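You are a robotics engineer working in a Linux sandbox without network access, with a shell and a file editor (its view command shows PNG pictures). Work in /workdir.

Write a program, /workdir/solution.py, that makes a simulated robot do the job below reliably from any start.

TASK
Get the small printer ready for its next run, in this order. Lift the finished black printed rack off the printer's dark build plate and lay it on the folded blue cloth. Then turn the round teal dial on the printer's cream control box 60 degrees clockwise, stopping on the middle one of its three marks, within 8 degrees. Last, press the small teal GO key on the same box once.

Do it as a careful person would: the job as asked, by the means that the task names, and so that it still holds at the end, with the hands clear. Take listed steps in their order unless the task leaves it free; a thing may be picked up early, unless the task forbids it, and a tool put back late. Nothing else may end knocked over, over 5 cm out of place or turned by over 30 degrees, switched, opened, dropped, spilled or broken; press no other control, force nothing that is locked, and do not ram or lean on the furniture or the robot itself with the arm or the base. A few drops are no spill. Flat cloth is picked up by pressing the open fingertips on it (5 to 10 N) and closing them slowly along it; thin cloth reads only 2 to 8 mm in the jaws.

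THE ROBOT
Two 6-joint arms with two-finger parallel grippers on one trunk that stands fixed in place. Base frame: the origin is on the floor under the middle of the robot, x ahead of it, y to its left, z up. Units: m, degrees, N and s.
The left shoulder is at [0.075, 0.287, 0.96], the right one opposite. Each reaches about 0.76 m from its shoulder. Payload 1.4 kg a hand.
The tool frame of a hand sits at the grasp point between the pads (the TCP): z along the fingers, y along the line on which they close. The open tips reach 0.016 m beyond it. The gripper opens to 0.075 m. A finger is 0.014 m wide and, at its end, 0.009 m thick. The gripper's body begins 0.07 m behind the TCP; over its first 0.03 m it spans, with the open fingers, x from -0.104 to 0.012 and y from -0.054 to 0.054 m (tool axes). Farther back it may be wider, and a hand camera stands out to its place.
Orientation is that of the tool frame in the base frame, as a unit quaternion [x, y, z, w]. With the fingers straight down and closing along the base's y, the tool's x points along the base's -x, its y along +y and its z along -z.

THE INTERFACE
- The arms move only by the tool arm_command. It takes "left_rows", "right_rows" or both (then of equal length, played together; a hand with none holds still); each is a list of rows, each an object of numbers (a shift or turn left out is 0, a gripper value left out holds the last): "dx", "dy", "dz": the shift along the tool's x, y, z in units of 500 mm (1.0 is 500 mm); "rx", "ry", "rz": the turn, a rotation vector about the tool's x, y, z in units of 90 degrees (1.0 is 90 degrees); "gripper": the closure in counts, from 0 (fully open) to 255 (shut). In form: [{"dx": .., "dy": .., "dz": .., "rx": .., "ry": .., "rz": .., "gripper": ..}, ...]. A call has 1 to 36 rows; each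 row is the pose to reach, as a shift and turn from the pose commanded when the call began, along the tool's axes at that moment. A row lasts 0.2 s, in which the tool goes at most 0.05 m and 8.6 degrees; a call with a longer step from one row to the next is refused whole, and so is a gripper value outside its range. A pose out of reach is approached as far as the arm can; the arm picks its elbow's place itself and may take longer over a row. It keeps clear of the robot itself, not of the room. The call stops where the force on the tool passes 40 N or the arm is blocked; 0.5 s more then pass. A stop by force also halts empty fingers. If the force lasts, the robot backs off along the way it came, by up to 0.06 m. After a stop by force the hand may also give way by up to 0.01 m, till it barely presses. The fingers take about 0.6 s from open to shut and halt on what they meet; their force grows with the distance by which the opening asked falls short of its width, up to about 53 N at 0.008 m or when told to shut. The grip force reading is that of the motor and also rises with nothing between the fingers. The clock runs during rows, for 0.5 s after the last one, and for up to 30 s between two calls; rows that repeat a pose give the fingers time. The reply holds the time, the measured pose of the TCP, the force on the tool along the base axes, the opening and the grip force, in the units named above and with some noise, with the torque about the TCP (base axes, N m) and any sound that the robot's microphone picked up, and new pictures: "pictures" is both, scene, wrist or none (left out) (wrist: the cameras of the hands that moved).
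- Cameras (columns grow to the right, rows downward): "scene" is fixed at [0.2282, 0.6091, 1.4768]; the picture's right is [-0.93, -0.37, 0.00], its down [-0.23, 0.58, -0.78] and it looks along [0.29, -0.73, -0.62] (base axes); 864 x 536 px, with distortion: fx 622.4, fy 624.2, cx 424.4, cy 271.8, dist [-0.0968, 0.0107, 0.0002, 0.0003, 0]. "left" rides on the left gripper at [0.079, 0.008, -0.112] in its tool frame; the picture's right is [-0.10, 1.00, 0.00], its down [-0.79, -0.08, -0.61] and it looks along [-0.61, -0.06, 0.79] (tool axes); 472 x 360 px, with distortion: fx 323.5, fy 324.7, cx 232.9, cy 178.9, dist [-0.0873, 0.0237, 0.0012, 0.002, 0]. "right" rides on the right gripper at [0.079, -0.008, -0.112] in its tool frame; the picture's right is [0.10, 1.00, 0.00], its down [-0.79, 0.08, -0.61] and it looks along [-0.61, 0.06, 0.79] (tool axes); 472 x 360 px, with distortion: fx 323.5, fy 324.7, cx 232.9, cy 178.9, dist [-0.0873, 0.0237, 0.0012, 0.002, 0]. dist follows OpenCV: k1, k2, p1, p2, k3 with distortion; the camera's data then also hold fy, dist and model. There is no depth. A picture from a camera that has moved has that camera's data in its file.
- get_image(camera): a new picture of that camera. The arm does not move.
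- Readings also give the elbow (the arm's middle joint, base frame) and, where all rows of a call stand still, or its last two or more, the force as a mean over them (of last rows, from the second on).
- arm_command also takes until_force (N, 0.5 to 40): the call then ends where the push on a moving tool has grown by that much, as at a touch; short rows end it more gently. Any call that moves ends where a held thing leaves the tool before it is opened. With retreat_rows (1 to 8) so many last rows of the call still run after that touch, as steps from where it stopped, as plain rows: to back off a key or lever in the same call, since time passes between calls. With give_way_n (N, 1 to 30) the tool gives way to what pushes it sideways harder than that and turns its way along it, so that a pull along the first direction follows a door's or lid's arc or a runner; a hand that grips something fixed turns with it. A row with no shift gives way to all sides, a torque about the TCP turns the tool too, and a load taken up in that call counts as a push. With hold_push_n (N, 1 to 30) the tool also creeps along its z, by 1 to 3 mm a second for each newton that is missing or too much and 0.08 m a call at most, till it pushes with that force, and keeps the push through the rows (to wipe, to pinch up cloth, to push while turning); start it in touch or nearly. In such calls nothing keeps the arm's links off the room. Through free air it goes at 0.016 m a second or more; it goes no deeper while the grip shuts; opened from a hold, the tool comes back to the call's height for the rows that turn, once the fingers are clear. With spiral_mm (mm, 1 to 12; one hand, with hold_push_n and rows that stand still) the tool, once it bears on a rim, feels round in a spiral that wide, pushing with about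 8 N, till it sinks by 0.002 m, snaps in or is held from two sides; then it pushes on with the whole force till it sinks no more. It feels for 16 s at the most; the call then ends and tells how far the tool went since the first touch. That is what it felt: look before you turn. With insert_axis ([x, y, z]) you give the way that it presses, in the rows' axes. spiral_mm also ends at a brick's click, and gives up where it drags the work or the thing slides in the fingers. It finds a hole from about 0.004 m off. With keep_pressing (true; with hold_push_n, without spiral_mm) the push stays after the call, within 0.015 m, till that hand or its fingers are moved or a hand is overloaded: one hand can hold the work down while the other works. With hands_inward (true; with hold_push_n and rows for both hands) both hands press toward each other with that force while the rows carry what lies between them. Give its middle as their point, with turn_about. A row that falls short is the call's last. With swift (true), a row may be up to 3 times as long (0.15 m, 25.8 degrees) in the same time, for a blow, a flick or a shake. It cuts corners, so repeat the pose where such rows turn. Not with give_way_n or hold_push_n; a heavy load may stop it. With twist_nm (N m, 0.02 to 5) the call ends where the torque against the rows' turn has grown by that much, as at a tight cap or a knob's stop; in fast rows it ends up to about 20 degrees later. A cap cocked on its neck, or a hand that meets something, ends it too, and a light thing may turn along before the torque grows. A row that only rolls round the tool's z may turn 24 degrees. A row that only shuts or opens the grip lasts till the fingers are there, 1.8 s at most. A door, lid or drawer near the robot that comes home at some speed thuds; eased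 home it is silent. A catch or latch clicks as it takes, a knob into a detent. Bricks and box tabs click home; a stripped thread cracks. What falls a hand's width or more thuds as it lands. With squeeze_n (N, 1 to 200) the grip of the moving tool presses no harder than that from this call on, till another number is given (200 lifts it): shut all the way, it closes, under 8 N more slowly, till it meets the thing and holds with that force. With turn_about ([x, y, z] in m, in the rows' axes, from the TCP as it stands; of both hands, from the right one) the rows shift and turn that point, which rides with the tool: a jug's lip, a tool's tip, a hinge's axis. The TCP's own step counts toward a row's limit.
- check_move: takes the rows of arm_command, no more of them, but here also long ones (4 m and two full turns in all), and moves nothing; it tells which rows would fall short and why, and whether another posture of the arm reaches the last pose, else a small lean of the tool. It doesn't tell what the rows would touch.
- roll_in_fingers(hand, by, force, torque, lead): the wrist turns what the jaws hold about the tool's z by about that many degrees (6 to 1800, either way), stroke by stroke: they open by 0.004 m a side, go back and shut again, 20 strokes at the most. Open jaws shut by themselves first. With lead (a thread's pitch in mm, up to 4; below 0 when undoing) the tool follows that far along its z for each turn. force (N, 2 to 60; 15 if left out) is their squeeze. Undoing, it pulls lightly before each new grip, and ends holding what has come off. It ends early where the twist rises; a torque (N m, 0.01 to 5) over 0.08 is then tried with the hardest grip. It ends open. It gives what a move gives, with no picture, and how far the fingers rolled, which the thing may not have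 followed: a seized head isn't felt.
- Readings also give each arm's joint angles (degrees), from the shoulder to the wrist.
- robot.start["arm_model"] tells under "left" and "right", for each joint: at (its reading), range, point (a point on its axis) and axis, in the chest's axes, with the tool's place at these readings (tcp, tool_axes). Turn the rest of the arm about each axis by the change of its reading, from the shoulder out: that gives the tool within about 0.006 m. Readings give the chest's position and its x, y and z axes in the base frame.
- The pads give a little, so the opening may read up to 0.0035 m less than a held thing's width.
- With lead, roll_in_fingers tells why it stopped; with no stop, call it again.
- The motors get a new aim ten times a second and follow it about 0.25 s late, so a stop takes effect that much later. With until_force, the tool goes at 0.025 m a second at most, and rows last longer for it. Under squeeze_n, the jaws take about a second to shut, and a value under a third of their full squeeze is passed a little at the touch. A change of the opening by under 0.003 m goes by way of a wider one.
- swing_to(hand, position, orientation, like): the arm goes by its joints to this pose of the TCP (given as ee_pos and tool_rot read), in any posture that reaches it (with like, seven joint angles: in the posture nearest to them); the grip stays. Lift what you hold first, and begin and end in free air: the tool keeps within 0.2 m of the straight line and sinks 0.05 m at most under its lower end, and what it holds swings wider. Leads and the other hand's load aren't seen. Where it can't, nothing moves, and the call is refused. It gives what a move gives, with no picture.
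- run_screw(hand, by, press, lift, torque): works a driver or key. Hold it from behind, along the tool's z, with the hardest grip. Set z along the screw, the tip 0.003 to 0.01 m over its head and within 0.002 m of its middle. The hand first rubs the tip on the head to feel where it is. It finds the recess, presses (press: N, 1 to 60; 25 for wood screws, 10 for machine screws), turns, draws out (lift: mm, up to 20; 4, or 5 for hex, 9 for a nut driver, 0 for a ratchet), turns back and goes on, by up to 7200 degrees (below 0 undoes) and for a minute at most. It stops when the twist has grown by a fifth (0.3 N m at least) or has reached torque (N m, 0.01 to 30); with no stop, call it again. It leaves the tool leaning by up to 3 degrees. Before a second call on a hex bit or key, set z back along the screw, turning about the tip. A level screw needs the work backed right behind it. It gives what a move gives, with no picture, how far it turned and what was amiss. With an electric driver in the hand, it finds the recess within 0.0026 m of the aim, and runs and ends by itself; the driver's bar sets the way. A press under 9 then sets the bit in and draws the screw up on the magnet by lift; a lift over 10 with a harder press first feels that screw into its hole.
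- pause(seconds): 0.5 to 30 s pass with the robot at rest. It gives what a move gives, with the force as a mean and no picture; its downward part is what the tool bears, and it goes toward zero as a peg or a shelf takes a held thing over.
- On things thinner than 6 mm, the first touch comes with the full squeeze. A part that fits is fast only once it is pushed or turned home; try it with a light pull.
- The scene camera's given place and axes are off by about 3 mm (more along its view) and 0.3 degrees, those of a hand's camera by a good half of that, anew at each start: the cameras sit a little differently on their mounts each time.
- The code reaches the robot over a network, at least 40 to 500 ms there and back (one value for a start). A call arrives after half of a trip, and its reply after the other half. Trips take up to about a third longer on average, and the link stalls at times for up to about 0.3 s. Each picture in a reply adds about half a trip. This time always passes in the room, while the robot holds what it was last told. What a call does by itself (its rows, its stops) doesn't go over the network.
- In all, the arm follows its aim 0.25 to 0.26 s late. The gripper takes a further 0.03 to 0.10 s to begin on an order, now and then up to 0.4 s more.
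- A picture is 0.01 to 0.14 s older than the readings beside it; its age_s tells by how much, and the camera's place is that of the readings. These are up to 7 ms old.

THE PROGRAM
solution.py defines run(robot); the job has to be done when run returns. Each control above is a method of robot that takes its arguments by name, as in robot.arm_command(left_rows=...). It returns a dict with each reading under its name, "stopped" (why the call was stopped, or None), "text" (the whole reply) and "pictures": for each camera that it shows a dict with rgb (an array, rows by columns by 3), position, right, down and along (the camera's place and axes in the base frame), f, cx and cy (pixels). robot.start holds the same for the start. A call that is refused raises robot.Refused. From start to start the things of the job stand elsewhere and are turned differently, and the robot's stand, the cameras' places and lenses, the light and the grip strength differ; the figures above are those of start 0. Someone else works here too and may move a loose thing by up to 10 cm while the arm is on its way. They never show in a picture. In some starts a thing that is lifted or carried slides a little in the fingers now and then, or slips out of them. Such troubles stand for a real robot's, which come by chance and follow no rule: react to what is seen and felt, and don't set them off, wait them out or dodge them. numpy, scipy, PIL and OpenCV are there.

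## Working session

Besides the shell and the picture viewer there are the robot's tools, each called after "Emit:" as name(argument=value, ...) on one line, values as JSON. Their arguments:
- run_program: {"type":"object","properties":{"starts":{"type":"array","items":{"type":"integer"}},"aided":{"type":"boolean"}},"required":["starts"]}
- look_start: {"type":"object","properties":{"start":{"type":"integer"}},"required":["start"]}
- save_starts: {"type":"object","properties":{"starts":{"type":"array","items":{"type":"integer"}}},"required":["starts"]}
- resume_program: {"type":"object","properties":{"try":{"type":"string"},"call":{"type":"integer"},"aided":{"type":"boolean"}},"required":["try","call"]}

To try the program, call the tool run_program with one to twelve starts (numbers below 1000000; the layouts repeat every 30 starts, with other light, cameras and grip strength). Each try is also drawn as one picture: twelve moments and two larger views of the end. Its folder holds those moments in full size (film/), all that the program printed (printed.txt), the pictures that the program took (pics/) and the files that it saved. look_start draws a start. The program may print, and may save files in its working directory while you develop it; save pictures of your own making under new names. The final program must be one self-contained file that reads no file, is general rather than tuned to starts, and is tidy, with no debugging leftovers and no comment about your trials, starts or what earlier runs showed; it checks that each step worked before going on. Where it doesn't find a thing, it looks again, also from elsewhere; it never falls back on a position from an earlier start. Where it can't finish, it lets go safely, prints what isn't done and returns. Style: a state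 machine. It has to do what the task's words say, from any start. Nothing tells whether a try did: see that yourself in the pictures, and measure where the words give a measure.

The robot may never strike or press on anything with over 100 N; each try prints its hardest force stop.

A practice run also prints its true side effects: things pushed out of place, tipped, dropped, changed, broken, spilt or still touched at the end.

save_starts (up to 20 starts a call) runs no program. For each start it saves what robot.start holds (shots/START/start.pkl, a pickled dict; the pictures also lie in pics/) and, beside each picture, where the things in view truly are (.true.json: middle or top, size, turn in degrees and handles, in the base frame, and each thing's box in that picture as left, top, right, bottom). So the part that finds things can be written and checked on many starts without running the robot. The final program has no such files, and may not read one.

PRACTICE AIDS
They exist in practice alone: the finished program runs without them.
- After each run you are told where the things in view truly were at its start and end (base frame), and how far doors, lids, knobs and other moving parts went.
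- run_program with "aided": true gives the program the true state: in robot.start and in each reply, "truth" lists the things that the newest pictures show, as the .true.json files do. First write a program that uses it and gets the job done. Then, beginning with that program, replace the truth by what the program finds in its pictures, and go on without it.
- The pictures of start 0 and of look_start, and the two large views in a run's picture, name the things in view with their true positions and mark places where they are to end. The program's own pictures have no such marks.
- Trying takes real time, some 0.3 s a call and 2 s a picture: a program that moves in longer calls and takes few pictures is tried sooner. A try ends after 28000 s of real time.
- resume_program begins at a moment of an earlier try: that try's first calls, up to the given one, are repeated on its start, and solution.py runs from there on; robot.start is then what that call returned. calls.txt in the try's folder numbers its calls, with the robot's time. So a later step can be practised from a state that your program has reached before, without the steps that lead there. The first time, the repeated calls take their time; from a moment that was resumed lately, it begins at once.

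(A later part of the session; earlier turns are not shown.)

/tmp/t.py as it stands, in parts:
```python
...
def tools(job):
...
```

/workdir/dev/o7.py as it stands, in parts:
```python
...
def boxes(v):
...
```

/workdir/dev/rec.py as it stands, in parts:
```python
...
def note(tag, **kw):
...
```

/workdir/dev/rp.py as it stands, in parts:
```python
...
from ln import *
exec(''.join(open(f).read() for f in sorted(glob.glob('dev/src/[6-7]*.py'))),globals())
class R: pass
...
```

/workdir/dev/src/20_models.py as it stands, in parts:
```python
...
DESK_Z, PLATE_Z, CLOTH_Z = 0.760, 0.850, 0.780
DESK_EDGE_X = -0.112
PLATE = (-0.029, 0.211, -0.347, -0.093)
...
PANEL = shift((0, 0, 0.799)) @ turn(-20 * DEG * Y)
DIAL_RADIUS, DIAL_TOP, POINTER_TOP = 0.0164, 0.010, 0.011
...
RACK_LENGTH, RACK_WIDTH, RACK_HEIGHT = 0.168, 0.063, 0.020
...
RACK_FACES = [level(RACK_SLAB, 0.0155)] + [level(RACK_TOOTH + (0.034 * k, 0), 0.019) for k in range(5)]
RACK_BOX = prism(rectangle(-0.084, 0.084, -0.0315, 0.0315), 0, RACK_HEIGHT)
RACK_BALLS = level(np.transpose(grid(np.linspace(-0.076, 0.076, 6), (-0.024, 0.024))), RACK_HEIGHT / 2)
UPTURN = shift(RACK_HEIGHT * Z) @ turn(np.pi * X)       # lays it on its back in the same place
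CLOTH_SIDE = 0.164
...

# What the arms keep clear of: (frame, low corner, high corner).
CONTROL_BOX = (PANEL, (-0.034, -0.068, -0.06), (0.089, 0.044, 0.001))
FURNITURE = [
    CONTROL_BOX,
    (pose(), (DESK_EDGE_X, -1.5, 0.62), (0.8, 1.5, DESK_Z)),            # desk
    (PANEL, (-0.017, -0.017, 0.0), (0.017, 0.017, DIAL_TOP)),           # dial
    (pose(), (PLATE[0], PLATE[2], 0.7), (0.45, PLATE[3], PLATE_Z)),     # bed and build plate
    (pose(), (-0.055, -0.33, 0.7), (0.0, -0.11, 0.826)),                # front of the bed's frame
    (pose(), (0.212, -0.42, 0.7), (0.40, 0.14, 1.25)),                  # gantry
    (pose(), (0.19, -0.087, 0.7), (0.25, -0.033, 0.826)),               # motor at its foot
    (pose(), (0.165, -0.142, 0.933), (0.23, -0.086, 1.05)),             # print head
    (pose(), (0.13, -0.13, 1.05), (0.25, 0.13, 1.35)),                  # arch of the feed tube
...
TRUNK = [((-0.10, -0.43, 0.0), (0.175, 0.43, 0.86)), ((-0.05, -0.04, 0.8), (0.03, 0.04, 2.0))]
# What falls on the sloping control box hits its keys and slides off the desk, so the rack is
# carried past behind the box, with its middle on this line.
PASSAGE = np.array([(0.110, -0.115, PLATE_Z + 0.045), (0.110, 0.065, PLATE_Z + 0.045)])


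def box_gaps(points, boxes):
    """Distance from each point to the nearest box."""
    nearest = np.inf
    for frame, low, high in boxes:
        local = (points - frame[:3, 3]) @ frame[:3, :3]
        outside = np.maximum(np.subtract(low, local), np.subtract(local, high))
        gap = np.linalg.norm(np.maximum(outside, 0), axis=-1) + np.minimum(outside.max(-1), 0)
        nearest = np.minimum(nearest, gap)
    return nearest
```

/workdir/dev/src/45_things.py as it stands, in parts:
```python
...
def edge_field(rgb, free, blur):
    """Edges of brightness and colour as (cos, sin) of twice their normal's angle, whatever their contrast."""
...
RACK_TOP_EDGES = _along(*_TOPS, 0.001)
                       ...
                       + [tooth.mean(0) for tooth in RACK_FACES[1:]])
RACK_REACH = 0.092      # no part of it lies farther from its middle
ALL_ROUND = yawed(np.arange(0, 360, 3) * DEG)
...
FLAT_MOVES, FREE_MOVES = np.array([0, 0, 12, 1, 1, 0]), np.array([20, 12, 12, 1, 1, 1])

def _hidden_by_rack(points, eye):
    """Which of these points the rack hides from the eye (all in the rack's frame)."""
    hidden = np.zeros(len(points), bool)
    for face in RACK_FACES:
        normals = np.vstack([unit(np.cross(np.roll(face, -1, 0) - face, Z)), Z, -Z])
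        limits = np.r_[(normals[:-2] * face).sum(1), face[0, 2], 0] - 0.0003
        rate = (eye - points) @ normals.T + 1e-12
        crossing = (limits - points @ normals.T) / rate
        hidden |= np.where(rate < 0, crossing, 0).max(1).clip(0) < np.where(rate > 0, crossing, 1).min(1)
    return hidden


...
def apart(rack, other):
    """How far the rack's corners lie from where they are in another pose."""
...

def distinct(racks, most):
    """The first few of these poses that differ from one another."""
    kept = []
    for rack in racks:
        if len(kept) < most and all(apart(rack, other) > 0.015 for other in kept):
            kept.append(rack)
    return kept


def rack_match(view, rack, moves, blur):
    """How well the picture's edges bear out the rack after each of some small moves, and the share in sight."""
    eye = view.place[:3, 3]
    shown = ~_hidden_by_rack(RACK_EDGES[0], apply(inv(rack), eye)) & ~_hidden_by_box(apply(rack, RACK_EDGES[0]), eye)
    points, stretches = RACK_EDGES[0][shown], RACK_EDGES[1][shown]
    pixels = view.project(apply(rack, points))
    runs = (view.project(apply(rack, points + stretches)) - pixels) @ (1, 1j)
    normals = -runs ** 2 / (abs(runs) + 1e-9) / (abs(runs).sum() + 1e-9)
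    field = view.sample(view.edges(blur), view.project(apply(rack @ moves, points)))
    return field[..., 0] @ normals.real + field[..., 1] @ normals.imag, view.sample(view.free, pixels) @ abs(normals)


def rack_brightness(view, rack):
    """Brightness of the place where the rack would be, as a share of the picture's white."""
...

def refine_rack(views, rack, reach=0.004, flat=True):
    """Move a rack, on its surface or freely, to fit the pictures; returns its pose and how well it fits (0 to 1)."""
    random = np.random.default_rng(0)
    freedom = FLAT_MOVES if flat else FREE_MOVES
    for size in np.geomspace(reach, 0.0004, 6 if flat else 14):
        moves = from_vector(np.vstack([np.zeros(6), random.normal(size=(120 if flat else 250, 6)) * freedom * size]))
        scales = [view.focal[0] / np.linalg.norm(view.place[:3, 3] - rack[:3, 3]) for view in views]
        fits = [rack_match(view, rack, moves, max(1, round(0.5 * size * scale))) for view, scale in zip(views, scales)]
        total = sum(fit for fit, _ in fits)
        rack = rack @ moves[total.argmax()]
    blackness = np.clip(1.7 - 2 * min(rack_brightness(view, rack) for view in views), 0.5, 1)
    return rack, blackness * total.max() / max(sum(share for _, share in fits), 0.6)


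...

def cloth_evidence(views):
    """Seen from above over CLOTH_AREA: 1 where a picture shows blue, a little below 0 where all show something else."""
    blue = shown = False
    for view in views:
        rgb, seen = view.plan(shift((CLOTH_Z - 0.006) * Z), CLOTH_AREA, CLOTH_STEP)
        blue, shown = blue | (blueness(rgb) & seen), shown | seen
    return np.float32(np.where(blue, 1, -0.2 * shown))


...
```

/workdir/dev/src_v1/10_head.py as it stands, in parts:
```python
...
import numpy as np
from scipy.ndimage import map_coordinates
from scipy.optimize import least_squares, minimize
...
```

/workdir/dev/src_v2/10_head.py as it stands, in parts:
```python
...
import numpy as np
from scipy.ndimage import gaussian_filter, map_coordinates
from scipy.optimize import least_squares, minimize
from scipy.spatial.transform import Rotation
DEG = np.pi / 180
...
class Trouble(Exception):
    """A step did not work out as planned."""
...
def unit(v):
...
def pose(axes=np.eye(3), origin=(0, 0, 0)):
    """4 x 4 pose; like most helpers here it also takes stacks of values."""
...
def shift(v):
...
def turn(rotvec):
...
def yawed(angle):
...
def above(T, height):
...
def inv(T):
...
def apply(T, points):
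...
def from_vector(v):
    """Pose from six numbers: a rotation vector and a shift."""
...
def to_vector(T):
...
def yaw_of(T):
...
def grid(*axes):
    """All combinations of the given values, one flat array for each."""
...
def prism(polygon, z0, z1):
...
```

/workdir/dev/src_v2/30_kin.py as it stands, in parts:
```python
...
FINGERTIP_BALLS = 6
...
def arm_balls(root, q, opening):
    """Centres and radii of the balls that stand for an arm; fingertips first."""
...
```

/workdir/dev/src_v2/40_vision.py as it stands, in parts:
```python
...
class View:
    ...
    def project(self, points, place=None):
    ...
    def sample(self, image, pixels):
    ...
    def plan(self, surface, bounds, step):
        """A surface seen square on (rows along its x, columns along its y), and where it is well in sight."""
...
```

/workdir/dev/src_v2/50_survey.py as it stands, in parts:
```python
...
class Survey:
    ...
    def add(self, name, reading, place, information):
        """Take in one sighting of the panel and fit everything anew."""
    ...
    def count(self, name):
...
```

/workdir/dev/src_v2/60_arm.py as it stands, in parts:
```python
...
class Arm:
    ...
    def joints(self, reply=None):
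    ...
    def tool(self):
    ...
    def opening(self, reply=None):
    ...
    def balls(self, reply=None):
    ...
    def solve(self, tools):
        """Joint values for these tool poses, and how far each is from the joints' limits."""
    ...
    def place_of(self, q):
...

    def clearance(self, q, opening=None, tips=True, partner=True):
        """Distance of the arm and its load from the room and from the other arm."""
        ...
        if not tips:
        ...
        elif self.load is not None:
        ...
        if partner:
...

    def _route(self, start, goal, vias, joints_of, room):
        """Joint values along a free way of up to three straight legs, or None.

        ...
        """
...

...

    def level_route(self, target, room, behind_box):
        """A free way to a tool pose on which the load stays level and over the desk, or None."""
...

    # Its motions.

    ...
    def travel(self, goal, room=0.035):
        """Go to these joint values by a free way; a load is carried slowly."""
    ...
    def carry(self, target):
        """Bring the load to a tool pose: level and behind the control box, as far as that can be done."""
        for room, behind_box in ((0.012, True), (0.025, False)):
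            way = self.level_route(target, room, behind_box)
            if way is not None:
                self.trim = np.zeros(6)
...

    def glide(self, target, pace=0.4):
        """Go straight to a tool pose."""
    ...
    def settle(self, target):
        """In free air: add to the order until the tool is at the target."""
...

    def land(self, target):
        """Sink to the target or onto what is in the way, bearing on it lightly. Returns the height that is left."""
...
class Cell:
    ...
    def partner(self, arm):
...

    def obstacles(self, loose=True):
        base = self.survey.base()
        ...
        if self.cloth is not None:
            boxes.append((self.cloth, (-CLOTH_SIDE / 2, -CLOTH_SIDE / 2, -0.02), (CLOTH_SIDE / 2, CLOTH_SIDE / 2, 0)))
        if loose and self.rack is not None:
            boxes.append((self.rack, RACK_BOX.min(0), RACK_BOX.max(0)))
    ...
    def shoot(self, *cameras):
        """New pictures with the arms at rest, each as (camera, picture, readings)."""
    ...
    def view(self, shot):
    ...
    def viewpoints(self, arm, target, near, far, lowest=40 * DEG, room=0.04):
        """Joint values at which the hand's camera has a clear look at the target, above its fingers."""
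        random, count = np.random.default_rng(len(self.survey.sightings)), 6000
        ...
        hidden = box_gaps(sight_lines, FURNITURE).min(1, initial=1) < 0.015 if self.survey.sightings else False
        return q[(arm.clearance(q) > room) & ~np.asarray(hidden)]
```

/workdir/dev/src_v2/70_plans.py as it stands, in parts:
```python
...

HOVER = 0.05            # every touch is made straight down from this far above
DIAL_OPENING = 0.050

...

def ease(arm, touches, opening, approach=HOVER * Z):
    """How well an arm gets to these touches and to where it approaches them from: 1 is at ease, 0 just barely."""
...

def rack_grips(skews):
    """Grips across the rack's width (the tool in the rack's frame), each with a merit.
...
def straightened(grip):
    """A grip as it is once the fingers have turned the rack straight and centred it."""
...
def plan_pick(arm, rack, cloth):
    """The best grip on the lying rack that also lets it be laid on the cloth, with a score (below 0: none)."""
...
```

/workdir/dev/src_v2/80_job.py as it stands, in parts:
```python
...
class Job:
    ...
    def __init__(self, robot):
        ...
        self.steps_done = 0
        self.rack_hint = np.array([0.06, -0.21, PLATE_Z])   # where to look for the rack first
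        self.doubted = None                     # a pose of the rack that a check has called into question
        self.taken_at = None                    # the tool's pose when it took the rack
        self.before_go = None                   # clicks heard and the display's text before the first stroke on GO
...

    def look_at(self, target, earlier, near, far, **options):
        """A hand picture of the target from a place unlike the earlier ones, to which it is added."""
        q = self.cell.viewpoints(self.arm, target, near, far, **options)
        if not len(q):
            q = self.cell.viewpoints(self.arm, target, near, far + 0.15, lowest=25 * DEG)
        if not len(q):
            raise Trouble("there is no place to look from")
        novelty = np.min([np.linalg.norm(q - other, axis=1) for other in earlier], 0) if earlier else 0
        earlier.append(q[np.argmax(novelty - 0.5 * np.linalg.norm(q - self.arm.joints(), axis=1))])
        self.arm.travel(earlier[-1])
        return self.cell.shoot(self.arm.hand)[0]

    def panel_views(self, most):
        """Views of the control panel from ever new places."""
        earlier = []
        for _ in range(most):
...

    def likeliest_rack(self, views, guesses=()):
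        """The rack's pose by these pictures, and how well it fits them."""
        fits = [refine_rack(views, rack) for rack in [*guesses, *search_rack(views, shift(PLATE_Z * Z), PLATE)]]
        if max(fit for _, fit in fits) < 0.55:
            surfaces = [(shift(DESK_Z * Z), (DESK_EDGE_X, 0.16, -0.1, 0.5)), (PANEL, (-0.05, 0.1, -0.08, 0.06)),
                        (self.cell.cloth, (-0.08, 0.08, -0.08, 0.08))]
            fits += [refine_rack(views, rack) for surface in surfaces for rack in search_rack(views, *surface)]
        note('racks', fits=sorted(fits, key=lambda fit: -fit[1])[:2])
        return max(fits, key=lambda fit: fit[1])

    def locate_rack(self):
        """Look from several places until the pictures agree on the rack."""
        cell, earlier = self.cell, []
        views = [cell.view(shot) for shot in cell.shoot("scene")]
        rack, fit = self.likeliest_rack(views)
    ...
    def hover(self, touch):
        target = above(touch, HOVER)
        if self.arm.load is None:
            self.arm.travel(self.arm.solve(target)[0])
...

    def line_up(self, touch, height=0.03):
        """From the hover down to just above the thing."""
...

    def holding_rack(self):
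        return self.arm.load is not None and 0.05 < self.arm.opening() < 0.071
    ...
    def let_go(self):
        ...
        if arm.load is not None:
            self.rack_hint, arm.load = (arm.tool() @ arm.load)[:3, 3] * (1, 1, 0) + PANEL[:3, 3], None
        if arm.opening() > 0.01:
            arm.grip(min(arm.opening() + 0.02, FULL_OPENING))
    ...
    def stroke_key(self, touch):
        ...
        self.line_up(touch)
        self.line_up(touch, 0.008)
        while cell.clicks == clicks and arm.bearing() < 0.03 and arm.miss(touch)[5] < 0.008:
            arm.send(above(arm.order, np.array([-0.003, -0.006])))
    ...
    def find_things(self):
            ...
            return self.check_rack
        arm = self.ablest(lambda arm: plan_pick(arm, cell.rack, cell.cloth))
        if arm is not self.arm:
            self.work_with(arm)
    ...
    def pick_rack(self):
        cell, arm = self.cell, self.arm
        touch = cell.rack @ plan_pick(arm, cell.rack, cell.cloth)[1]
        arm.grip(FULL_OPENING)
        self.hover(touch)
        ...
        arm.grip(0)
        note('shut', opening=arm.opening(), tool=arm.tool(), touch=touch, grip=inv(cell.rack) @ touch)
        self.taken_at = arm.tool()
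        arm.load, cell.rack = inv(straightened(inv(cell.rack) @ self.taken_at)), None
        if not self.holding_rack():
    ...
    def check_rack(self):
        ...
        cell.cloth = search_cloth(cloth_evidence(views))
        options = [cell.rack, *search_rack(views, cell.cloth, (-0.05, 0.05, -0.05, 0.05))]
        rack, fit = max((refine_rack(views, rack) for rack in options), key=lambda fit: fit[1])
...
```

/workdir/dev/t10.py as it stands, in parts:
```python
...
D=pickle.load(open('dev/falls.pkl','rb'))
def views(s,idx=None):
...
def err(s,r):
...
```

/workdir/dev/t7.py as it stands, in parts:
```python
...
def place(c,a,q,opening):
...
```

View /workdir/dev/z.png

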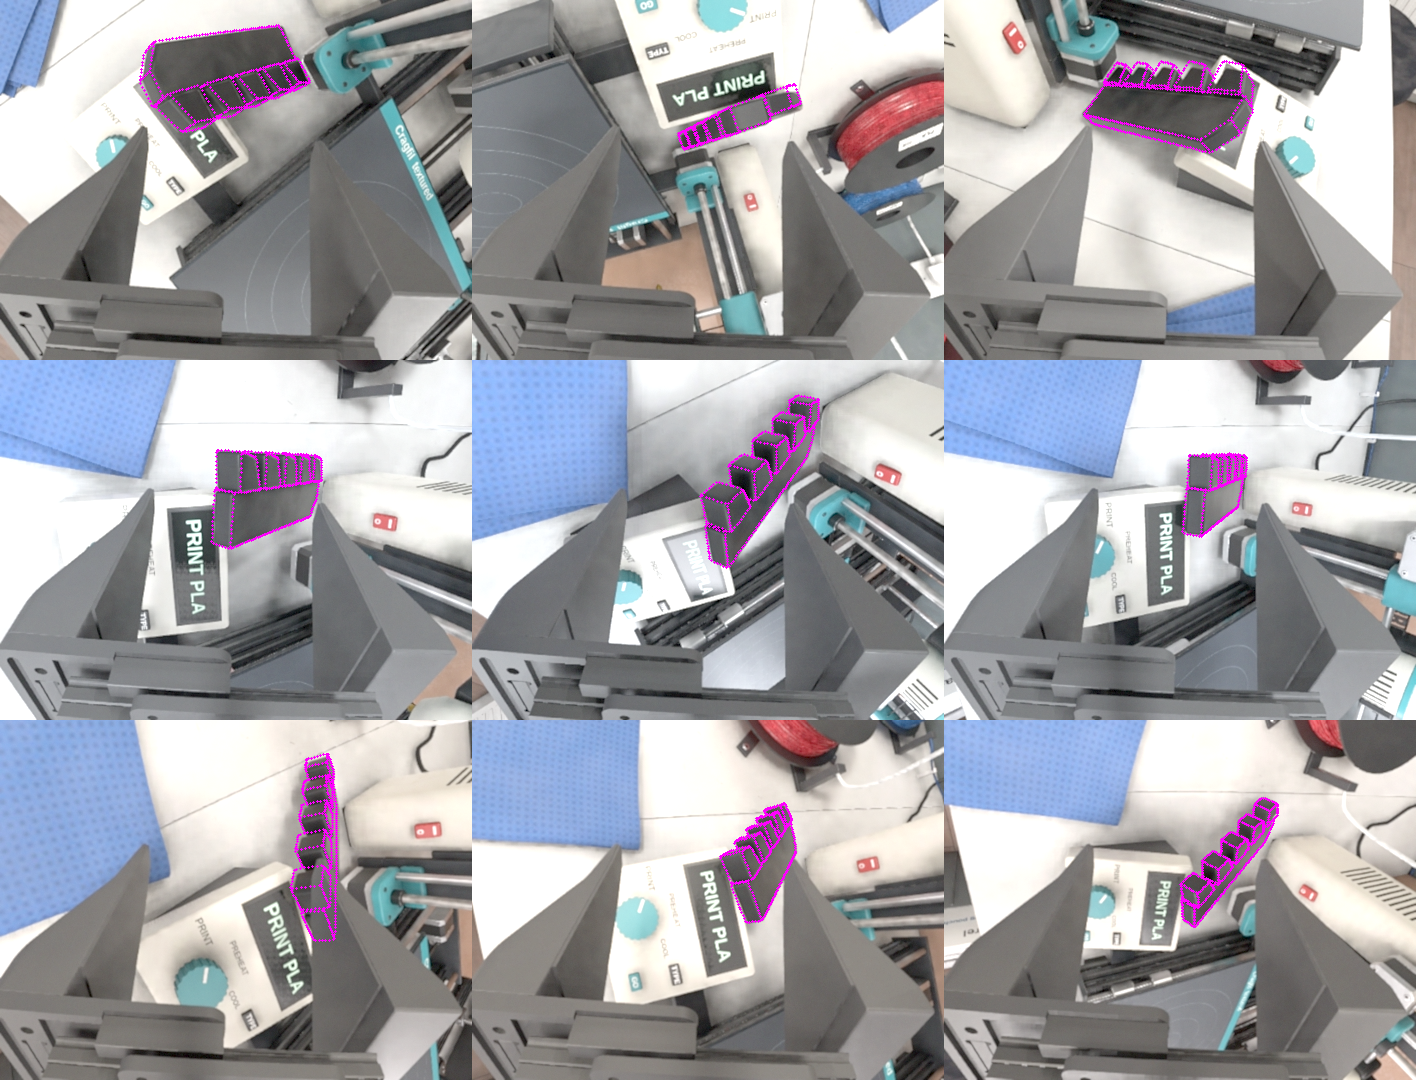

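```bash
cd /workdir && cat > dev/t14.py <<'EOF'
from t10 import *
SUPPORTS=[FURNITURE[k] for k in (0,1,2,3,6)]
RACK_SKIN = prism(np.transpose(grid(np.linspace(-0.083, 0.083, 15), np.linspace(-0.031, 0.031, 4))), 0.001, RACK_HEIGHT - 0.002)
RACK_CORE = np.vstack([prism(np.transpose(grid(np.linspace(-0.079, 0.067, 8), (-0.028, 0.003))), 0.003, 0.013)]
                      + [prism(tooth.mean(0, keepdims=True)[:, :2] + (-0.002, 0.007), 0.003, 0.016) for tooth in RACK_FACES[1:]])
def resting_poses(held, supports, count=20000):
    step=0.003
    corner = held[:3, 3] * (1, 1, 0) + (-0.18, -0.18, DESK_Z - 0.03)
    cells = corner + step * np.stack(np.indices((120, 120, 45)), -1)
    relief = np.where(box_gaps(cells, supports) < 0.001, cells[..., 2], 0).max(-1)
    random = np.random.default_rng(0)
    racks = shift(held[:3, 3] + random.uniform(-0.07, 0.07, (count, 3))) @ yawed(yaw_of(held) + random.normal(size=count) * 20 * DEG)
    racks = racks @ turn(random.normal(size=(count,1))*15*DEG*X)
    middle = shift(RACK_HEIGHT / 2 * Z)
    for tipping in np.geomspace(15, 1, 20) * DEG:
        points = apply(racks @ inv(middle), RACK_SKIN)
        index = np.int32((points - corner)[..., :2] / step + 0.5).clip(0, 119)
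        depth = relief[index[..., 0], index[..., 1]] - points[..., 2]
        lever = racks[:, :3, 3] - points[np.arange(count), depth.argmax(1)]
        racks = pose(turn(tipping * np.cross(Z, unit(lever)))[:, :3, :3] @ racks[:, :3, :3], racks[:, :3, 3] + np.outer(depth.max(1), Z))
    return racks @ inv(middle)
def lightness(view,racks):
    pixels=view.project(apply(racks,RACK_CORE))
    light=np.where(view.free>0.99,np.clip(view.rgb.max(-1)/view.white*4-1.4,0,1),0.15)
    return map_coordinates(light,[pixels[...,1],pixels[...,0]],order=0,cval=0.15).mean(-1)
def fallen(views,held,cloth,s=None):
    t=time.time()
    racks=resting_poses(held,SUPPORTS+[(cloth,(-0.082,-0.082,-0.02),(0.082,0.082,0))]); racks=np.vstack([racks,racks@UPTURN])
    racks=racks[(racks[:,2,3]>0.7)&(apply(racks,RACK_CORE)[...,1].max(1)>PLATE[3]+0.02)]
    t1=time.time()
    L=sum(lightness(v,racks) for v in views); o=np.argsort(L); racks=racks[o]
    E=np.array([err(s,r) for r in racks[:3000]]); good=(E[:,0]<8)&(abs(E[:,1])<6)&(abs(E[:,2])<10)
    print('   ranks',np.flatnonzero(good)[:8],'L',np.round(L[o][[0,100,1000]],2).tolist(),'t %.0f %.0f'%(t1-t,time.time()-t1))
    top=racks[:200]; random=np.random.default_rng(0)
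    moves = from_vector(np.vstack([np.zeros(6), random.normal(size=(40, 6)) * FREE_MOVES * 0.0025]))
    sc=np.array([sum(rack_match(v,r,moves,max(1,round(0.002*v.focal[0]/np.linalg.norm(v.place[:3,3]-r[:3,3]))))[0] for v in views) for r in top])
    top=top@moves[sc.argmax(1)]; o2=np.argsort(-sc.max(1)); print('   edge ranks',np.flatnonzero(good[:200][o2])[:8])
    return distinct(top[o2],4)
if __name__=='__main__':
  for a in sys.argv[1:]:
    s,idx=a.split(':'); s=int(s)
    V=views(s,[int(k) for k in idx]); t=time.time(); near=D[s]['hint'] if D[s]['hint'] is not None else shift((0.11,0.02,0.88))@yawed(10*DEG)
    C=fallen(V,near,D[s]['cloth'],s); t1_=time.time()-t
    F=[refine_rack(V,r,0.004,False) for r in C]
    print(a,D[s]['truth']['tilt'],'|',' | '.join('%.0f %.0f %.0f > %.2f e %.0f %.0f %.0f'%(*err(s,r0),f,*err(s,r)) for r0,(r,f) in zip(C,F)),'t %.0f %.0f'%(t1_,time.time()-t),flush=True)
EOF
export OMP_NUM_THREADS=1 OPENBLAS_NUM_THREADS=1; (timeout 570 python dev/t14.py 20:023 8:023 10:023 22:456 30:023 > /tmp/a.txt 2>&1 &  timeout 570 python dev/t14.py 29:023 23:023 12:023 18:467 14:023 > /tmp/b.txt 2>&1; wait); cat /tmp/a.txt /tmp/b.txt
```

```text
   ranks [  3  41  54  71  89 111 275 419] L [0.009999999776482582, 0.03999999910593033, 0.10000000149011612] t 7 2
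   edge ranks [ 0  1  2  3  6 17]
20:023 25 | 3 -2 -0 > 0.70 e 3 -0 1 | 12 -2 1 > 0.70 e 3 -1 1 | 8 -5 13 > 0.70 e 3 -0 1 | 6 -6 9 > 0.71 e 3 -0 1 t 18 27
   ranks [  17   18   73  108 2111] L [0.07999999821186066, 0.23000000417232513, 0.3499999940395355] t 7 2
   edge ranks [ 1  3 10 77]
8:023 32 | 8 -3 114 > 0.42 e 1 -2 112 | 6 -3 4 > 0.59 e 2 -0 3 | 4 37 114 > 0.45 e 6 29 115 | 10 -12 7 > 0.56 e 6 0 7 t 17 26
   ranks [ 0  1  3  4  5  6 10 13] L [0.10999999940395355, 0.30000001192092896, 0.6100000143051147] t 6 2
   edge ranks [0 1 2 3 4 5 6 7]
10:023 9 | 2 1 0 > 0.60 e 5 0 3 | 4 -4 -0 > 0.61 e 5 0 2 | 3 2 161 > 0.31 e 3 0 160 | 11 3 5 > 0.61 e 5 0 2 t 17 26
   ranks [0 1 2 3 4 5 8 9] L [0.009999999776482582, 0.23999999463558197, 0.5099999904632568] t 6 2
   edge ranks [0 1 2 3 4 5 7 8]
22:456 26 | 1 2 0 > 0.78 e 2 1 -0 | 11 1 -3 > 0.78 e 2 1 0 | 4 1 127 > 0.42 e 8 0 126 | 8 -6 4 > 0.78 e 2 1 -0 t 16 23
   ranks [] L [0.6200000047683716, 0.8700000047683716, 1.0700000524520874] t 6 2
   edge ranks []
30:023 90 | 54 1 -4 > 0.35 e 56 1 -0 | 58 2 8 > 0.27 e 44 3 4 | 66 2 5 > 0.24 e 58 4 6 | 40 -4 -18 > 0.23 e 37 -4 -20 t 16 25
   ranks [ 0  1  2  3  4 18 28 33] L [0.009999999776482582, 0.029999999329447746, 0.07000000029802322] t 7 2
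   edge ranks [0 2 3 4 5 6 7 8]
29:023 1 | 3 2 1 > 0.61 e 4 1 1 | 32 -2 1 > 0.48 e 37 1 1 | 13 2 23 > 0.61 e 2 0 3 | 27 1 20 > 0.31 e 27 0 24 t 18 28
   ranks [0 1 3 4 5 6 7 8] L [0.03999999910593033, 0.3100000023841858, 0.5099999904632568] t 7 2
   edge ranks [0 1 2 3 5 7 8 9]
23:023 11 | 2 -2 -1 > 0.82 e 1 -0 2 | 7 -1 2 > 0.82 e 1 -0 2 | 4 3 9 > 0.80 e 1 0 -1 | 3 -2 3 > 0.82 e 1 -0 2 t 18 27
   ranks [ 3  4 10 16 17 19 20 22] L [0.09000000357627869, 0.3100000023841858, 0.6100000143051147] t 6 2
   edge ranks [0 1 2 3 4 6 7 8]
12:023 174 | 2 -1 5 > 0.86 e 3 1 0 | 40 0 4 > 0.68 e 37 1 1 | 11 -1 2 > 0.87 e 3 1 2 | 6 3 -1 > 0.87 e 3 0 1 t 16 24
   ranks [  0   1   2   8  10  53 126 202] L [0.11999999731779099, 0.28999999165534973, 0.4099999964237213] t 5 2
   edge ranks [ 0  2  3  6  7 13 61]
18:467 26 | 6 2 1 > 0.67 e 5 1 1 | 4 -2 127 > 0.46 e 12 -5 126 | 8 5 123 > 0.45 e 9 -2 126 | 11 -12 125 > 0.44 e 11 -8 125 t 15 22
   ranks [ 0  1  2  3  4  6  7 10] L [0.009999999776482582, 0.23000000417232513, 0.550000011920929] t 6 2
   edge ranks [0 1 2 3 4 5 6 7]
14:023 0 | 2 -1 3 > 0.73 e 4 -0 5 | 30 -0 1 > 0.50 e 33 -0 6 | 2 0 177 > 0.33 e 2 -1 175 | 9 0 4 > 0.73 e 4 -1 5 t 16 26
```

```bash
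cd /workdir && python - <<'EOF'
def edit(p,*pairs):
    p='dev/src/'+p; s=open(p).read()
    for a,b in pairs:
        assert s.count(a)==1,(p,a,s.count(a)); s=s.replace(a,b)
    open(p,'w').write(s)
def between(p,a,b):
    s=open('dev/src/'+p).read(); return s[s.index(a):s.index(b)]

edit('10_head.py',('from scipy.ndimage import gaussian_filter, map_coordinates','from scipy.ndimage import map_coordinates'),
 ('from scipy.optimize import least_squares, minimize','from scipy.optimize import least_squares'))

edit('20_models.py',(between('20_models.py','# What the arms keep clear of',"    (pose(), (-0.055, -0.33"),
'''# Boxes as (frame, low corner, high corner): what a fallen rack may rest on, and all that the arms keep clear of.
CONTROL_BOX = (PANEL, (-0.034, -0.068, -0.06), (0.089, 0.044, 0.001))
SUPPORTS = [
    CONTROL_BOX,
    (PANEL, (-0.017, -0.017, 0.0), (0.017, 0.017, DIAL_TOP)),           # dial
    (pose(), (DESK_EDGE_X, -1.5, 0.62), (0.8, 1.5, DESK_Z)),            # desk
    (pose(), (PLATE[0], PLATE[2], 0.7), (0.45, PLATE[3], PLATE_Z)),     # bed and build plate
    (pose(), (0.19, -0.087, 0.7), (0.25, -0.033, 0.826)),               # motor at the foot of the gantry
]
FURNITURE = SUPPORTS + [
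'''),
("    (pose(), (0.19, -0.087, 0.7), (0.25, -0.033, 0.826)),               # motor at its foot\n",""),
(between('20_models.py','# What falls on the sloping','def box_gaps'),
'''# What falls on the sloping control box hits its keys and slides off the desk, so the rack is
# carried past behind the box, with its middle on this line.
PASSAGE = np.array([(0.106, -0.115, 0.895), (0.120, 0.065, 0.885)])


def cloth_box(cloth):
    return cloth, (-CLOTH_SIDE / 2, -CLOTH_SIDE / 2, DESK_Z - CLOTH_Z), (CLOTH_SIDE / 2, CLOTH_SIDE / 2, 0)


'''))

edit('45_things.py',
(between('45_things.py','RACK_REACH = ','def _hidden_by_rack'),
'''RACK_SKIN = prism(np.transpose(grid(np.linspace(-0.083, 0.083, 15), np.linspace(-0.031, 0.031, 4))), 0.001, 0.018)
RACK_CORE = np.vstack([prism(np.transpose(grid(np.linspace(-0.079, 0.067, 8), (-0.028, 0.003))), 0.003, 0.013),
                       prism(np.transpose(grid(np.linspace(-0.072, 0.064, 5), [0.025])), 0.003, 0.016)])


'''),
(between('45_things.py','def distinct(','def rack_match'),
'''def lies_level(rack):
    return abs(rack[2, 2]) > np.cos(0.1 * DEG)


def distinct(racks, most=4):
    """The first few of these poses that differ from one another."""
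    kept = []
    for rack in racks:
        if len(kept) < most and all(apart(rack, other) > 0.015 for other in kept):
            kept.append(rack)
    return kept


'''),
(between('45_things.py','def refine_rack(','def cloth_evidence'),
'''def _nudge_rack(views, rack, size, count, random):
    """The best of some random moves of about that size, and its fit; a level rack stays on its surface."""
    freedom = np.array([0, 0, 12, 1, 1, 0] if lies_level(rack) else [20, 12, 12, 1, 1, 1])
    moves = from_vector(np.vstack([np.zeros(6), random.normal(size=(count, 6)) * freedom * size]))
    scales = [view.focal[0] / np.linalg.norm(view.place[:3, 3] - rack[:3, 3]) for view in views]
    fits, shares = zip(*(rack_match(view, rack, moves, max(1, round(0.5 * size * scale)))
                         for view, scale in zip(views, scales)))
    return rack @ moves[sum(fits).argmax()], sum(fits).max() / max(sum(shares), 0.6)


def refine_rack(views, rack):
    """Move a rack to fit the pictures; returns its pose and how well it fits (0 to 1)."""
    random = np.random.default_rng(0)
    for size in np.geomspace(0.004, 0.0004, 6 if lies_level(rack) else 20):
        rack, fit = _nudge_rack(views, rack, size, 120, random)
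    return rack, fit * np.clip(1.7 - 2 * min(rack_brightness(view, rack) for view in views), 0.5, 1)


def search_rack(views, surface, bounds, step=0.002):
    """Poses in which the rack may lie on a level surface, the likeliest first."""
    margin = 0.092
    area = np.add(bounds, (-margin, margin, -margin, margin))
    field = sum(edge_field(*view.plan(surface @ shift(0.017 * Z), area, step / 2), 2.0)[::2, ::2] for view in views)
    size = round(margin / step)
    found = []
    for rack in yawed(np.arange(0, 360, 3) * DEG):
        cells = np.int32(np.round(apply(rack, RACK_TOP_EDGES[0]) / step)) + size
        doubled = (unit(RACK_TOP_EDGES[1] @ rack[:2, :3].T) @ (1j, 1)) ** 2
        pattern = np.zeros((2 * size + 1, 2 * size + 1, 2), np.float32)
        np.add.at(pattern, (cells[:, 0], cells[:, 1]), -np.c_[doubled.real, doubled.imag])
        _, score, _, (column, row) = cv2.minMaxLoc(cv2.matchTemplate(field, pattern, cv2.TM_CCORR))
        found.append((score, surface @ shift((bounds[0] + row * step, bounds[2] + column * step, 0)) @ rack))
    return distinct([rack for _, rack in sorted(found, key=lambda f: -f[0])])


def _resting_poses(held, supports, random, count=20000, step=0.003):
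    """Poses, near one in which the rack was held, in which it has tipped until it rests on these boxes."""
    corner = held[:3, 3] * (1, 1, 0) + (-0.18, -0.18, DESK_Z - 0.03)
    cells = corner + step * np.stack(np.indices((120, 120, 45)), -1)
    relief = np.where(box_gaps(cells, supports) < 0.001, cells[..., 2], 0).max(-1)
    middles = held[:3, 3] + random.uniform(-0.07, 0.07, (count, 3))
    axes = yawed(yaw_of(held) + random.normal(0, 20 * DEG, count)) @ turn(random.normal(0, 15 * DEG, (count, 1)) * X)
    centring = shift(-RACK_HEIGHT / 2 * Z)
    for tipping in np.geomspace(15, 1, 20) * DEG:
        points = apply(shift(middles) @ axes @ centring, RACK_SKIN)
        rows, columns = np.int32((points - corner)[..., :2] / step + 0.5).clip(0, len(relief) - 1).transpose(2, 0, 1)
        depths = relief[rows, columns] - points[..., 2]
        axes = turn(tipping * np.cross(Z, unit(middles - points[np.arange(count), depths.argmax(1)]))) @ axes
        middles[:, 2] += depths.max(1)
    return (shift(middles) @ axes @ centring)[middles[:, 2] > DESK_Z]


def search_fallen_rack(views, held, supports):
    """Poses in which a fallen rack may rest: dark in all pictures, and with the edges in the right places."""
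    random = np.random.default_rng(0)
    racks = _resting_poses(held, supports, random)
    racks = racks[apply(racks, RACK_CORE)[..., 1].max(1) > PLATE[3] + 0.02]     # on the plate, all is dark
    racks, light = np.vstack([racks, racks @ UPTURN]), 0
    for view in views:
        shade = np.clip(4 * view.rgb.max(-1) / view.white - 1.4, 0, 1) - 0.15
        light = light + view.sample(shade * view.free, view.project(apply(racks, RACK_CORE))).mean(-1)
    fits = [_nudge_rack(views, rack, 0.003, 40, random) for rack in racks[np.argsort(light)[:200]]]
    return distinct([rack for rack, _ in sorted(fits, key=lambda fit: -fit[1])])


'''))

edit('60_arm.py',
(between('60_arm.py','    def clearance(','    def _route('),
'''    def clearance(self, q, opening=None, touching=False):
        """Distance of the arm and its load from the room and from the other arm.

        At a touch, the rack and the other arm do not count, and the fingertips only where they would sink in.
        """
        centres, radii = arm_balls(self.cell.survey.arm(self.hand)[0], q, self.opening() if opening is None else opening)
        if touching:
            gaps = box_gaps(centres, self.cell.obstacles(rack=False)) - radii
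            return np.where(gaps[..., :FINGERTIP_BALLS].min(-1) > -0.0025, gaps[..., FINGERTIP_BALLS:].min(-1), -1)
        if self.load is not None:
            centres = np.concatenate([centres, apply(self.place_of(q) @ self.load, RACK_BALLS)], -2)
            radii = np.r_[radii, np.full(len(RACK_BALLS), RACK_HEIGHT / 2)]
        gaps = box_gaps(centres, self.cell.obstacles())
        for centre, radius in zip(*self.cell.partner(self).balls()):
            gaps = np.minimum(gaps, np.linalg.norm(centres - centre, axis=-1) - radius - 0.02)
        return (gaps - radii).min(-1)

'''),
(between('60_arm.py','    def level_route(','    # Its motions.'),
'''    def level_route(self, target, room, passage_yaws=None):
        """A free way to a tool pose on which the load stays level and over the desk, or None.

        With passage_yaws, it leads past behind the control box with the load turned one of these ways.
        """
        here, random = self.tool() @ self.load, np.random.default_rng(0)
        heading = yawed(yaw_of(here))
        start, goal = to_vector(np.array([here, target @ self.load]) @ inv(heading))
        if passage_yaws is None:
            vias = start + (goal - start) * random.random((300, 1))
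            vias = (vias + random.normal(size=(300, 6)) * (0, 0, 0.3, 0.04, 0.04, 0.03)) * (0, 0, 1, 1, 1, 1)
        else:
            vias = to_vector(shift(PASSAGE[:, None]) @ yawed(passage_yaws) @ inv(heading)).reshape(-1, 6)

        def joints_of(v):
            q = self.solve(from_vector(v) @ heading @ inv(self.load))[0]
            over_box = (v[..., 3:4] < PASSAGE[0, 0] - 0.002) & (v[..., 4:5] > PASSAGE[0, 1]) & (v[..., 4:5] < PASSAGE[1, 1])
            return q if passage_yaws is None else np.where(over_box, np.nan, q)

        return self._route(start, goal, vias[vias[:, 3] > DESK_EDGE_X + 0.07], joints_of, room)

'''),
('''        for room, behind_box in ((0.012, True), (0.025, False)):
            way = self.level_route(target, room, behind_box)
''','''        for room, passage_yaws in ((0.007, LENGTHWISE), (0.007, ANY_YAW), (0.025, None)):
            way = self.level_route(target, room, passage_yaws)
'''),
('''    def obstacles(self, loose=True):''','''    def obstacles(self, rack=True):'''),
('''            boxes.append((self.cloth, (-CLOTH_SIDE / 2, -CLOTH_SIDE / 2, -0.02), (CLOTH_SIDE / 2, CLOTH_SIDE / 2, 0)))
        if loose and''','''            boxes.append(cloth_box(self.cloth))
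        if rack and'''),
('''    def land(self, target):''','''    def line_up(self, target):
        self.glide(target, pace=0.3)
        self.settle(target)

    def land(self, target):'''),
('''    def glide(self, target, pace=0.4):''','''    def glide(self, target, pace):'''),
)
edit('20_models.py',('''0.885)])
''','''0.885)])
LENGTHWISE, ANY_YAW = np.r_[-16:9:8, 164:189:8] * DEG, np.arange(0, 360, 10) * DEG      # how it may be turned there
'''))

edit('70_plans.py',
('''HOVER = 0.05            # every touch is made straight down from this far above
''','''HOVER = 0.05            # every touch is made in a straight line from this far above
'''),
(between('70_plans.py','def ease(','def rack_grips('),
'''def backed_off(tools, distance):
    """Tool poses raised as steeply as can be done without a shift along the closing line."""
    line = tools[..., :3, 1]
    return shift(distance * unit(Z - line * line[..., 2:])) @ tools


def ease(arm, touches, opening, approach=HOVER):
    """How well an arm gets to these touches and to where it approaches them from: 1 is at ease, 0 just barely."""
    q, room = arm.solve(np.stack([touches, backed_off(touches, approach)]))
    score = np.minimum(room.min(0) / (12 * DEG), 1)
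    gaps = arm.clearance(q[:, score > 0], opening, touching=True)
    score[score > 0] = np.minimum(score[score > 0], (gaps.min(0, initial=1) - 0.004) / 0.014)
    return score


def plan_laying(arm, grips, cloth):
    """For each grip (the tool in the rack's frame): how well the rack can be laid on the cloth, and its pose there."""
    yaw, back = grid(np.arange(0, 360, 7.5) * DEG, (0, -0.015, 0.015))
    racks = cloth @ yawed(yaw) @ shift(np.outer(back, X))
    score = ease(arm, racks @ grips[:, None], RACK_WIDTH)
    score = np.where(score > 0, score + 0.5 - 20 * abs(back) + 0.05 * abs(np.sin(2 * yaw)), -1)
    return score.max(1), racks[score.argmax(1)]


def passes_box(arm, grips):
    """For each grip: whether the rack can be carried past behind the control box."""
    racks = shift(PASSAGE[:, None]) @ yawed(LENGTHWISE)
    return ease(arm, racks @ grips[:, None, None], RACK_WIDTH, 0).max(2).min(1) > 0.65


def upright(rack):
    """The hand takes a rack that lies on its back as it would take an upright one in its place."""
    return rack if rack[2, 2] > 0 else rack @ UPTURN


'''),
)

edit('80_job.py',
('''        self.rack_hint = np.array([0.06, -0.21, PLATE_Z])   # where to look for the rack first
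''','''        self.rack_hint = np.array([0.06, -0.21, PLATE_Z])   # where to look for the rack first
        self.dropped_at = None                  # the rack's pose when it last slipped out
'''),
(between('80_job.py','    def look_at(','    def panel_views('),
'''    def look_at(self, target, earlier, near, far, **options):
        """A hand picture of the target: from above, or from a place unlike the earlier ones, to which it is added."""
        q, bearings = self.cell.viewpoints(self.arm, target, near, far, **options)
        if not len(q):
            q, bearings = self.cell.viewpoints(self.arm, target, near, far + 0.15, lowest=25 * DEG)
        if not len(q):
            raise Trouble("there is no place to look from")
        places = np.c_[q, 4 * bearings]
        novelty = np.min([np.linalg.norm(places - other, axis=1) for other in earlier], 0) if earlier else 8 * bearings[:, 2]
        best = np.argmax(novelty - 0.5 * np.linalg.norm(q - self.arm.joints(), axis=1))
        earlier.append(places[best])
        self.arm.travel(q[best])
        return self.cell.shoot(self.arm.hand)[0]

'''),
(between('80_job.py','    def likeliest_rack(','    def locate_rack('),
'''    def likeliest_rack(self, views, guesses=()):
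        """The rack's pose by these pictures, and how well it fits them."""
        cloth, dropped = self.cell.cloth, self.dropped_at is not None
        fits = [refine_rack(views, rack) for rack in [*guesses, *search_rack(views, shift(PLATE_Z * Z), PLATE)]]
        if dropped or max(fit for _, fit in fits) < 0.55:
            racks = search_rack(views, shift(DESK_Z * Z), (DESK_EDGE_X, 0.16, -0.1, 0.5))
            racks += search_rack(views, cloth, (-0.08, 0.08, -0.08, 0.08))
            if dropped and len(views) > 1:
                racks += search_fallen_rack(views, self.dropped_at, SUPPORTS + [cloth_box(cloth)])
            fits += [refine_rack(views, rack) for rack in racks]
        note('racks', fits=sorted(fits, key=lambda fit: -fit[1])[:2])
        return max(fits, key=lambda fit: fit[1] + 0.05 * lies_level(fit[0]))

'''),
('''        target = above(touch, HOVER)
''','''        target = backed_off(touch, HOVER)
'''),
(between('80_job.py','    def line_up(','    def holding_rack('),
'''    def line_up(self, touch):
        """From the hover down to just above the thing."""
        self.arm.line_up(backed_off(touch, 0.03))

    def rise(self, height=HOVER):
        """Lift the hand; a held rack that reaches in under the gantry is drawn out as well."""
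        arm = self.arm
        target = backed_off(arm.tool(), height)
        if arm.load is not None:
            target = shift(min(0.195 - apply(target @ arm.load, RACK_BOX)[:, 0].max(), 0) * X) @ target
        arm.trim = np.zeros(6)
        arm.glide(target, pace=0.3)

'''),
('''            self.rack_hint, arm.load = (arm.tool() @ arm.load)[:3, 3] * (1, 1, 0) + PANEL[:3, 3], None
''','''            self.dropped_at, arm.load = arm.tool() @ arm.load, None
            self.rack_hint = self.dropped_at[:3, 3] * (1, 1, 0) + PANEL[:3, 3]
'''),
('''        self.line_up(touch, 0.008)
''','''        arm.line_up(above(touch, 0.008))
'''),
('''plan_pick(arm, cell.rack, cell.cloth))
        if arm''','''plan_pick(arm, upright(cell.rack), cell.cloth))
        if arm'''),
('''        touch = cell.rack @ plan_pick(arm, cell.rack, cell.cloth)[1]
''','''        rack = upright(cell.rack)
        touch = rack @ plan_pick(arm, rack, cell.cloth)[1]
'''),
('''grip=inv(cell.rack) @ touch)''','''grip=inv(rack) @ touch)'''),
('''inv(straightened(inv(cell.rack) @ self.taken_at)), None''','''inv(straightened(inv(rack) @ self.taken_at)), None'''),
('''        options = [cell.rack, *search_rack(''','''        options = [cell.rack, cell.rack @ UPTURN, *search_rack('''),
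)
edit('60_arm.py',
('''        """Joint values at which the hand's camera has a clear look at the target, above its fingers."""''',
'''        """Joint values at which the hand's camera has a clear look at the target, and the camera's bearings from it."""'''),
('''        return q[(arm.clearance(q) > room) & ~np.asarray(hidden)]''',
'''        good = (arm.clearance(q) > room) & ~np.asarray(hidden)
        return q[good], unit(eyes[good] - target)'''))
EOF
cat > dev/t12.py <<'EOF'
from t10 import *
if __name__=='__main__':
  for a in sys.argv[1:]:
    s,idx=a.split(':'); s=int(s)
    V=views(s,[int(k) for k in idx]); t=time.time(); near=D[s]['hint'] if D[s]['hint'] is not None else shift((0.11,0.02,0.88))@yawed(10*DEG)
    C=search_fallen_rack(V,near,SUPPORTS+[cloth_box(D[s]['cloth'])]); t1_=time.time()-t
    F=[refine_rack(V,r) for r in C]
    print(a,D[s]['truth']['tilt'],'|',' | '.join('%.2f e %.0f %.0f %.0f'%(f,*err(s,r)) for r0,(r,f) in zip(C,F)),'t %.0f %.0f'%(t1_,time.time()-t),flush=True)
EOF
export OMP_NUM_THREADS=1 OPENBLAS_NUM_THREADS=1; (timeout 570 python dev/t12.py 20:023 8:023 10:023 22:456 20:01 8:01 10:01 22:04 8:012 8:345 > /tmp/a.txt 2>&1 &  timeout 570 python dev/t12.py 29:023 23:023 12:023 18:467 29:01 23:01 12:01 18:06 29:345 20:345 > /tmp/b.txt 2>&1; wait); cat /tmp/a.txt /tmp/b.txt
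```

```text
20:023 25 | 0.68 e 3 -1 -1 | 0.71 e 3 -0 1 | 0.69 e 3 -1 1 | 0.39 e 10 -3 3 t 16 23
8:023 32 | 0.60 e 2 -0 3 | 0.39 e 8 -6 111 | 0.60 e 2 -0 3 | 0.45 e 5 31 115 t 17 24
10:023 9 | 0.60 e 5 1 3 | 0.61 e 5 0 2 | 0.44 e 31 0 3 | 0.31 e 3 -0 160 t 18 25
22:456 26 | 0.78 e 2 1 0 | 0.45 e 19 -1 6 | 0.78 e 2 1 -0 | 0.78 e 2 1 -0 t 17 23
20:01 25 | 0.65 e 3 0 0 | 0.65 e 2 0 1 | 0.65 e 1 -1 2 | 0.35 e 27 -0 123 t 14 18
8:01 32 | 0.60 e 3 -0 2 | 0.60 e 6 0 1 | 0.61 e 3 -0 2 | 0.29 e 10 -3 105 t 13 18
10:01 9 | 0.53 e 4 0 1 | 0.50 e 4 0 -2 | 0.54 e 5 0 -1 | 0.58 e 2 -0 3 t 15 19
22:04 26 | 0.78 e 1 0 0 | 0.78 e 2 0 0 | 0.76 e 2 1 0 | 0.59 e 30 -0 2 t 14 18
8:012 32 | 0.66 e 4 1 2 | 0.50 e 2 -2 115 | 0.69 e 4 1 2 | 0.39 e 10 31 109 t 17 23
8:345 32 | 0.35 e 4 -2 118 | 0.58 e 2 2 1 | 0.59 e 2 2 1 | 0.37 e 11 -1 116 t 17 24
29:023 1 | 0.61 e 4 1 1 | 0.60 e 4 1 1 | 0.47 e 37 -0 3 | 0.61 e 4 1 1 t 17 24
23:023 11 | 0.79 e 1 0 -2 | 0.80 e 1 0 -2 | 0.82 e 1 -0 1 | 0.59 e 34 0 2 t 17 25
12:023 174 | 0.87 e 4 1 1 | 0.66 e 37 0 1 | 0.87 e 4 1 2 | 0.87 e 3 0 2 t 17 24
18:467 26 | 0.66 e 5 0 1 | 0.46 e 12 -5 126 | 0.45 e 9 -3 127 | 0.42 e 6 -1 126 t 17 24
29:01 1 | 0.55 e 37 1 2 | 0.57 e 3 1 14 | 0.40 e 46 6 159 | 0.57 e 39 1 54 t 13 19
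23:01 11 | 0.82 e 1 -0 -3 | 0.82 e 1 -0 -5 | 0.87 e 2 -0 -5 | 0.83 e 1 -0 -4 t 12 17
12:01 174 | 0.61 e 1 1 -2 | 0.49 e 34 1 -3 | 0.56 e 34 1 3 | 0.33 e 9 0 -170 t 14 19
18:06 26 | 0.40 e 4 0 1 | 0.40 e 4 0 2 | 0.34 e 3 1 6 | 0.32 e 12 -5 9 t 14 18
29:345 1 | 0.57 e 8 0 0 | 0.58 e 8 0 -0 | 0.46 e 42 1 -0 | 0.56 e 9 0 0 t 17 24
20:345 25 | 0.61 e 7 1 -3 | 0.60 e 7 1 -4 | 0.59 e 7 0 -5 | 0.45 e 31 2 -2 t 16 23
```

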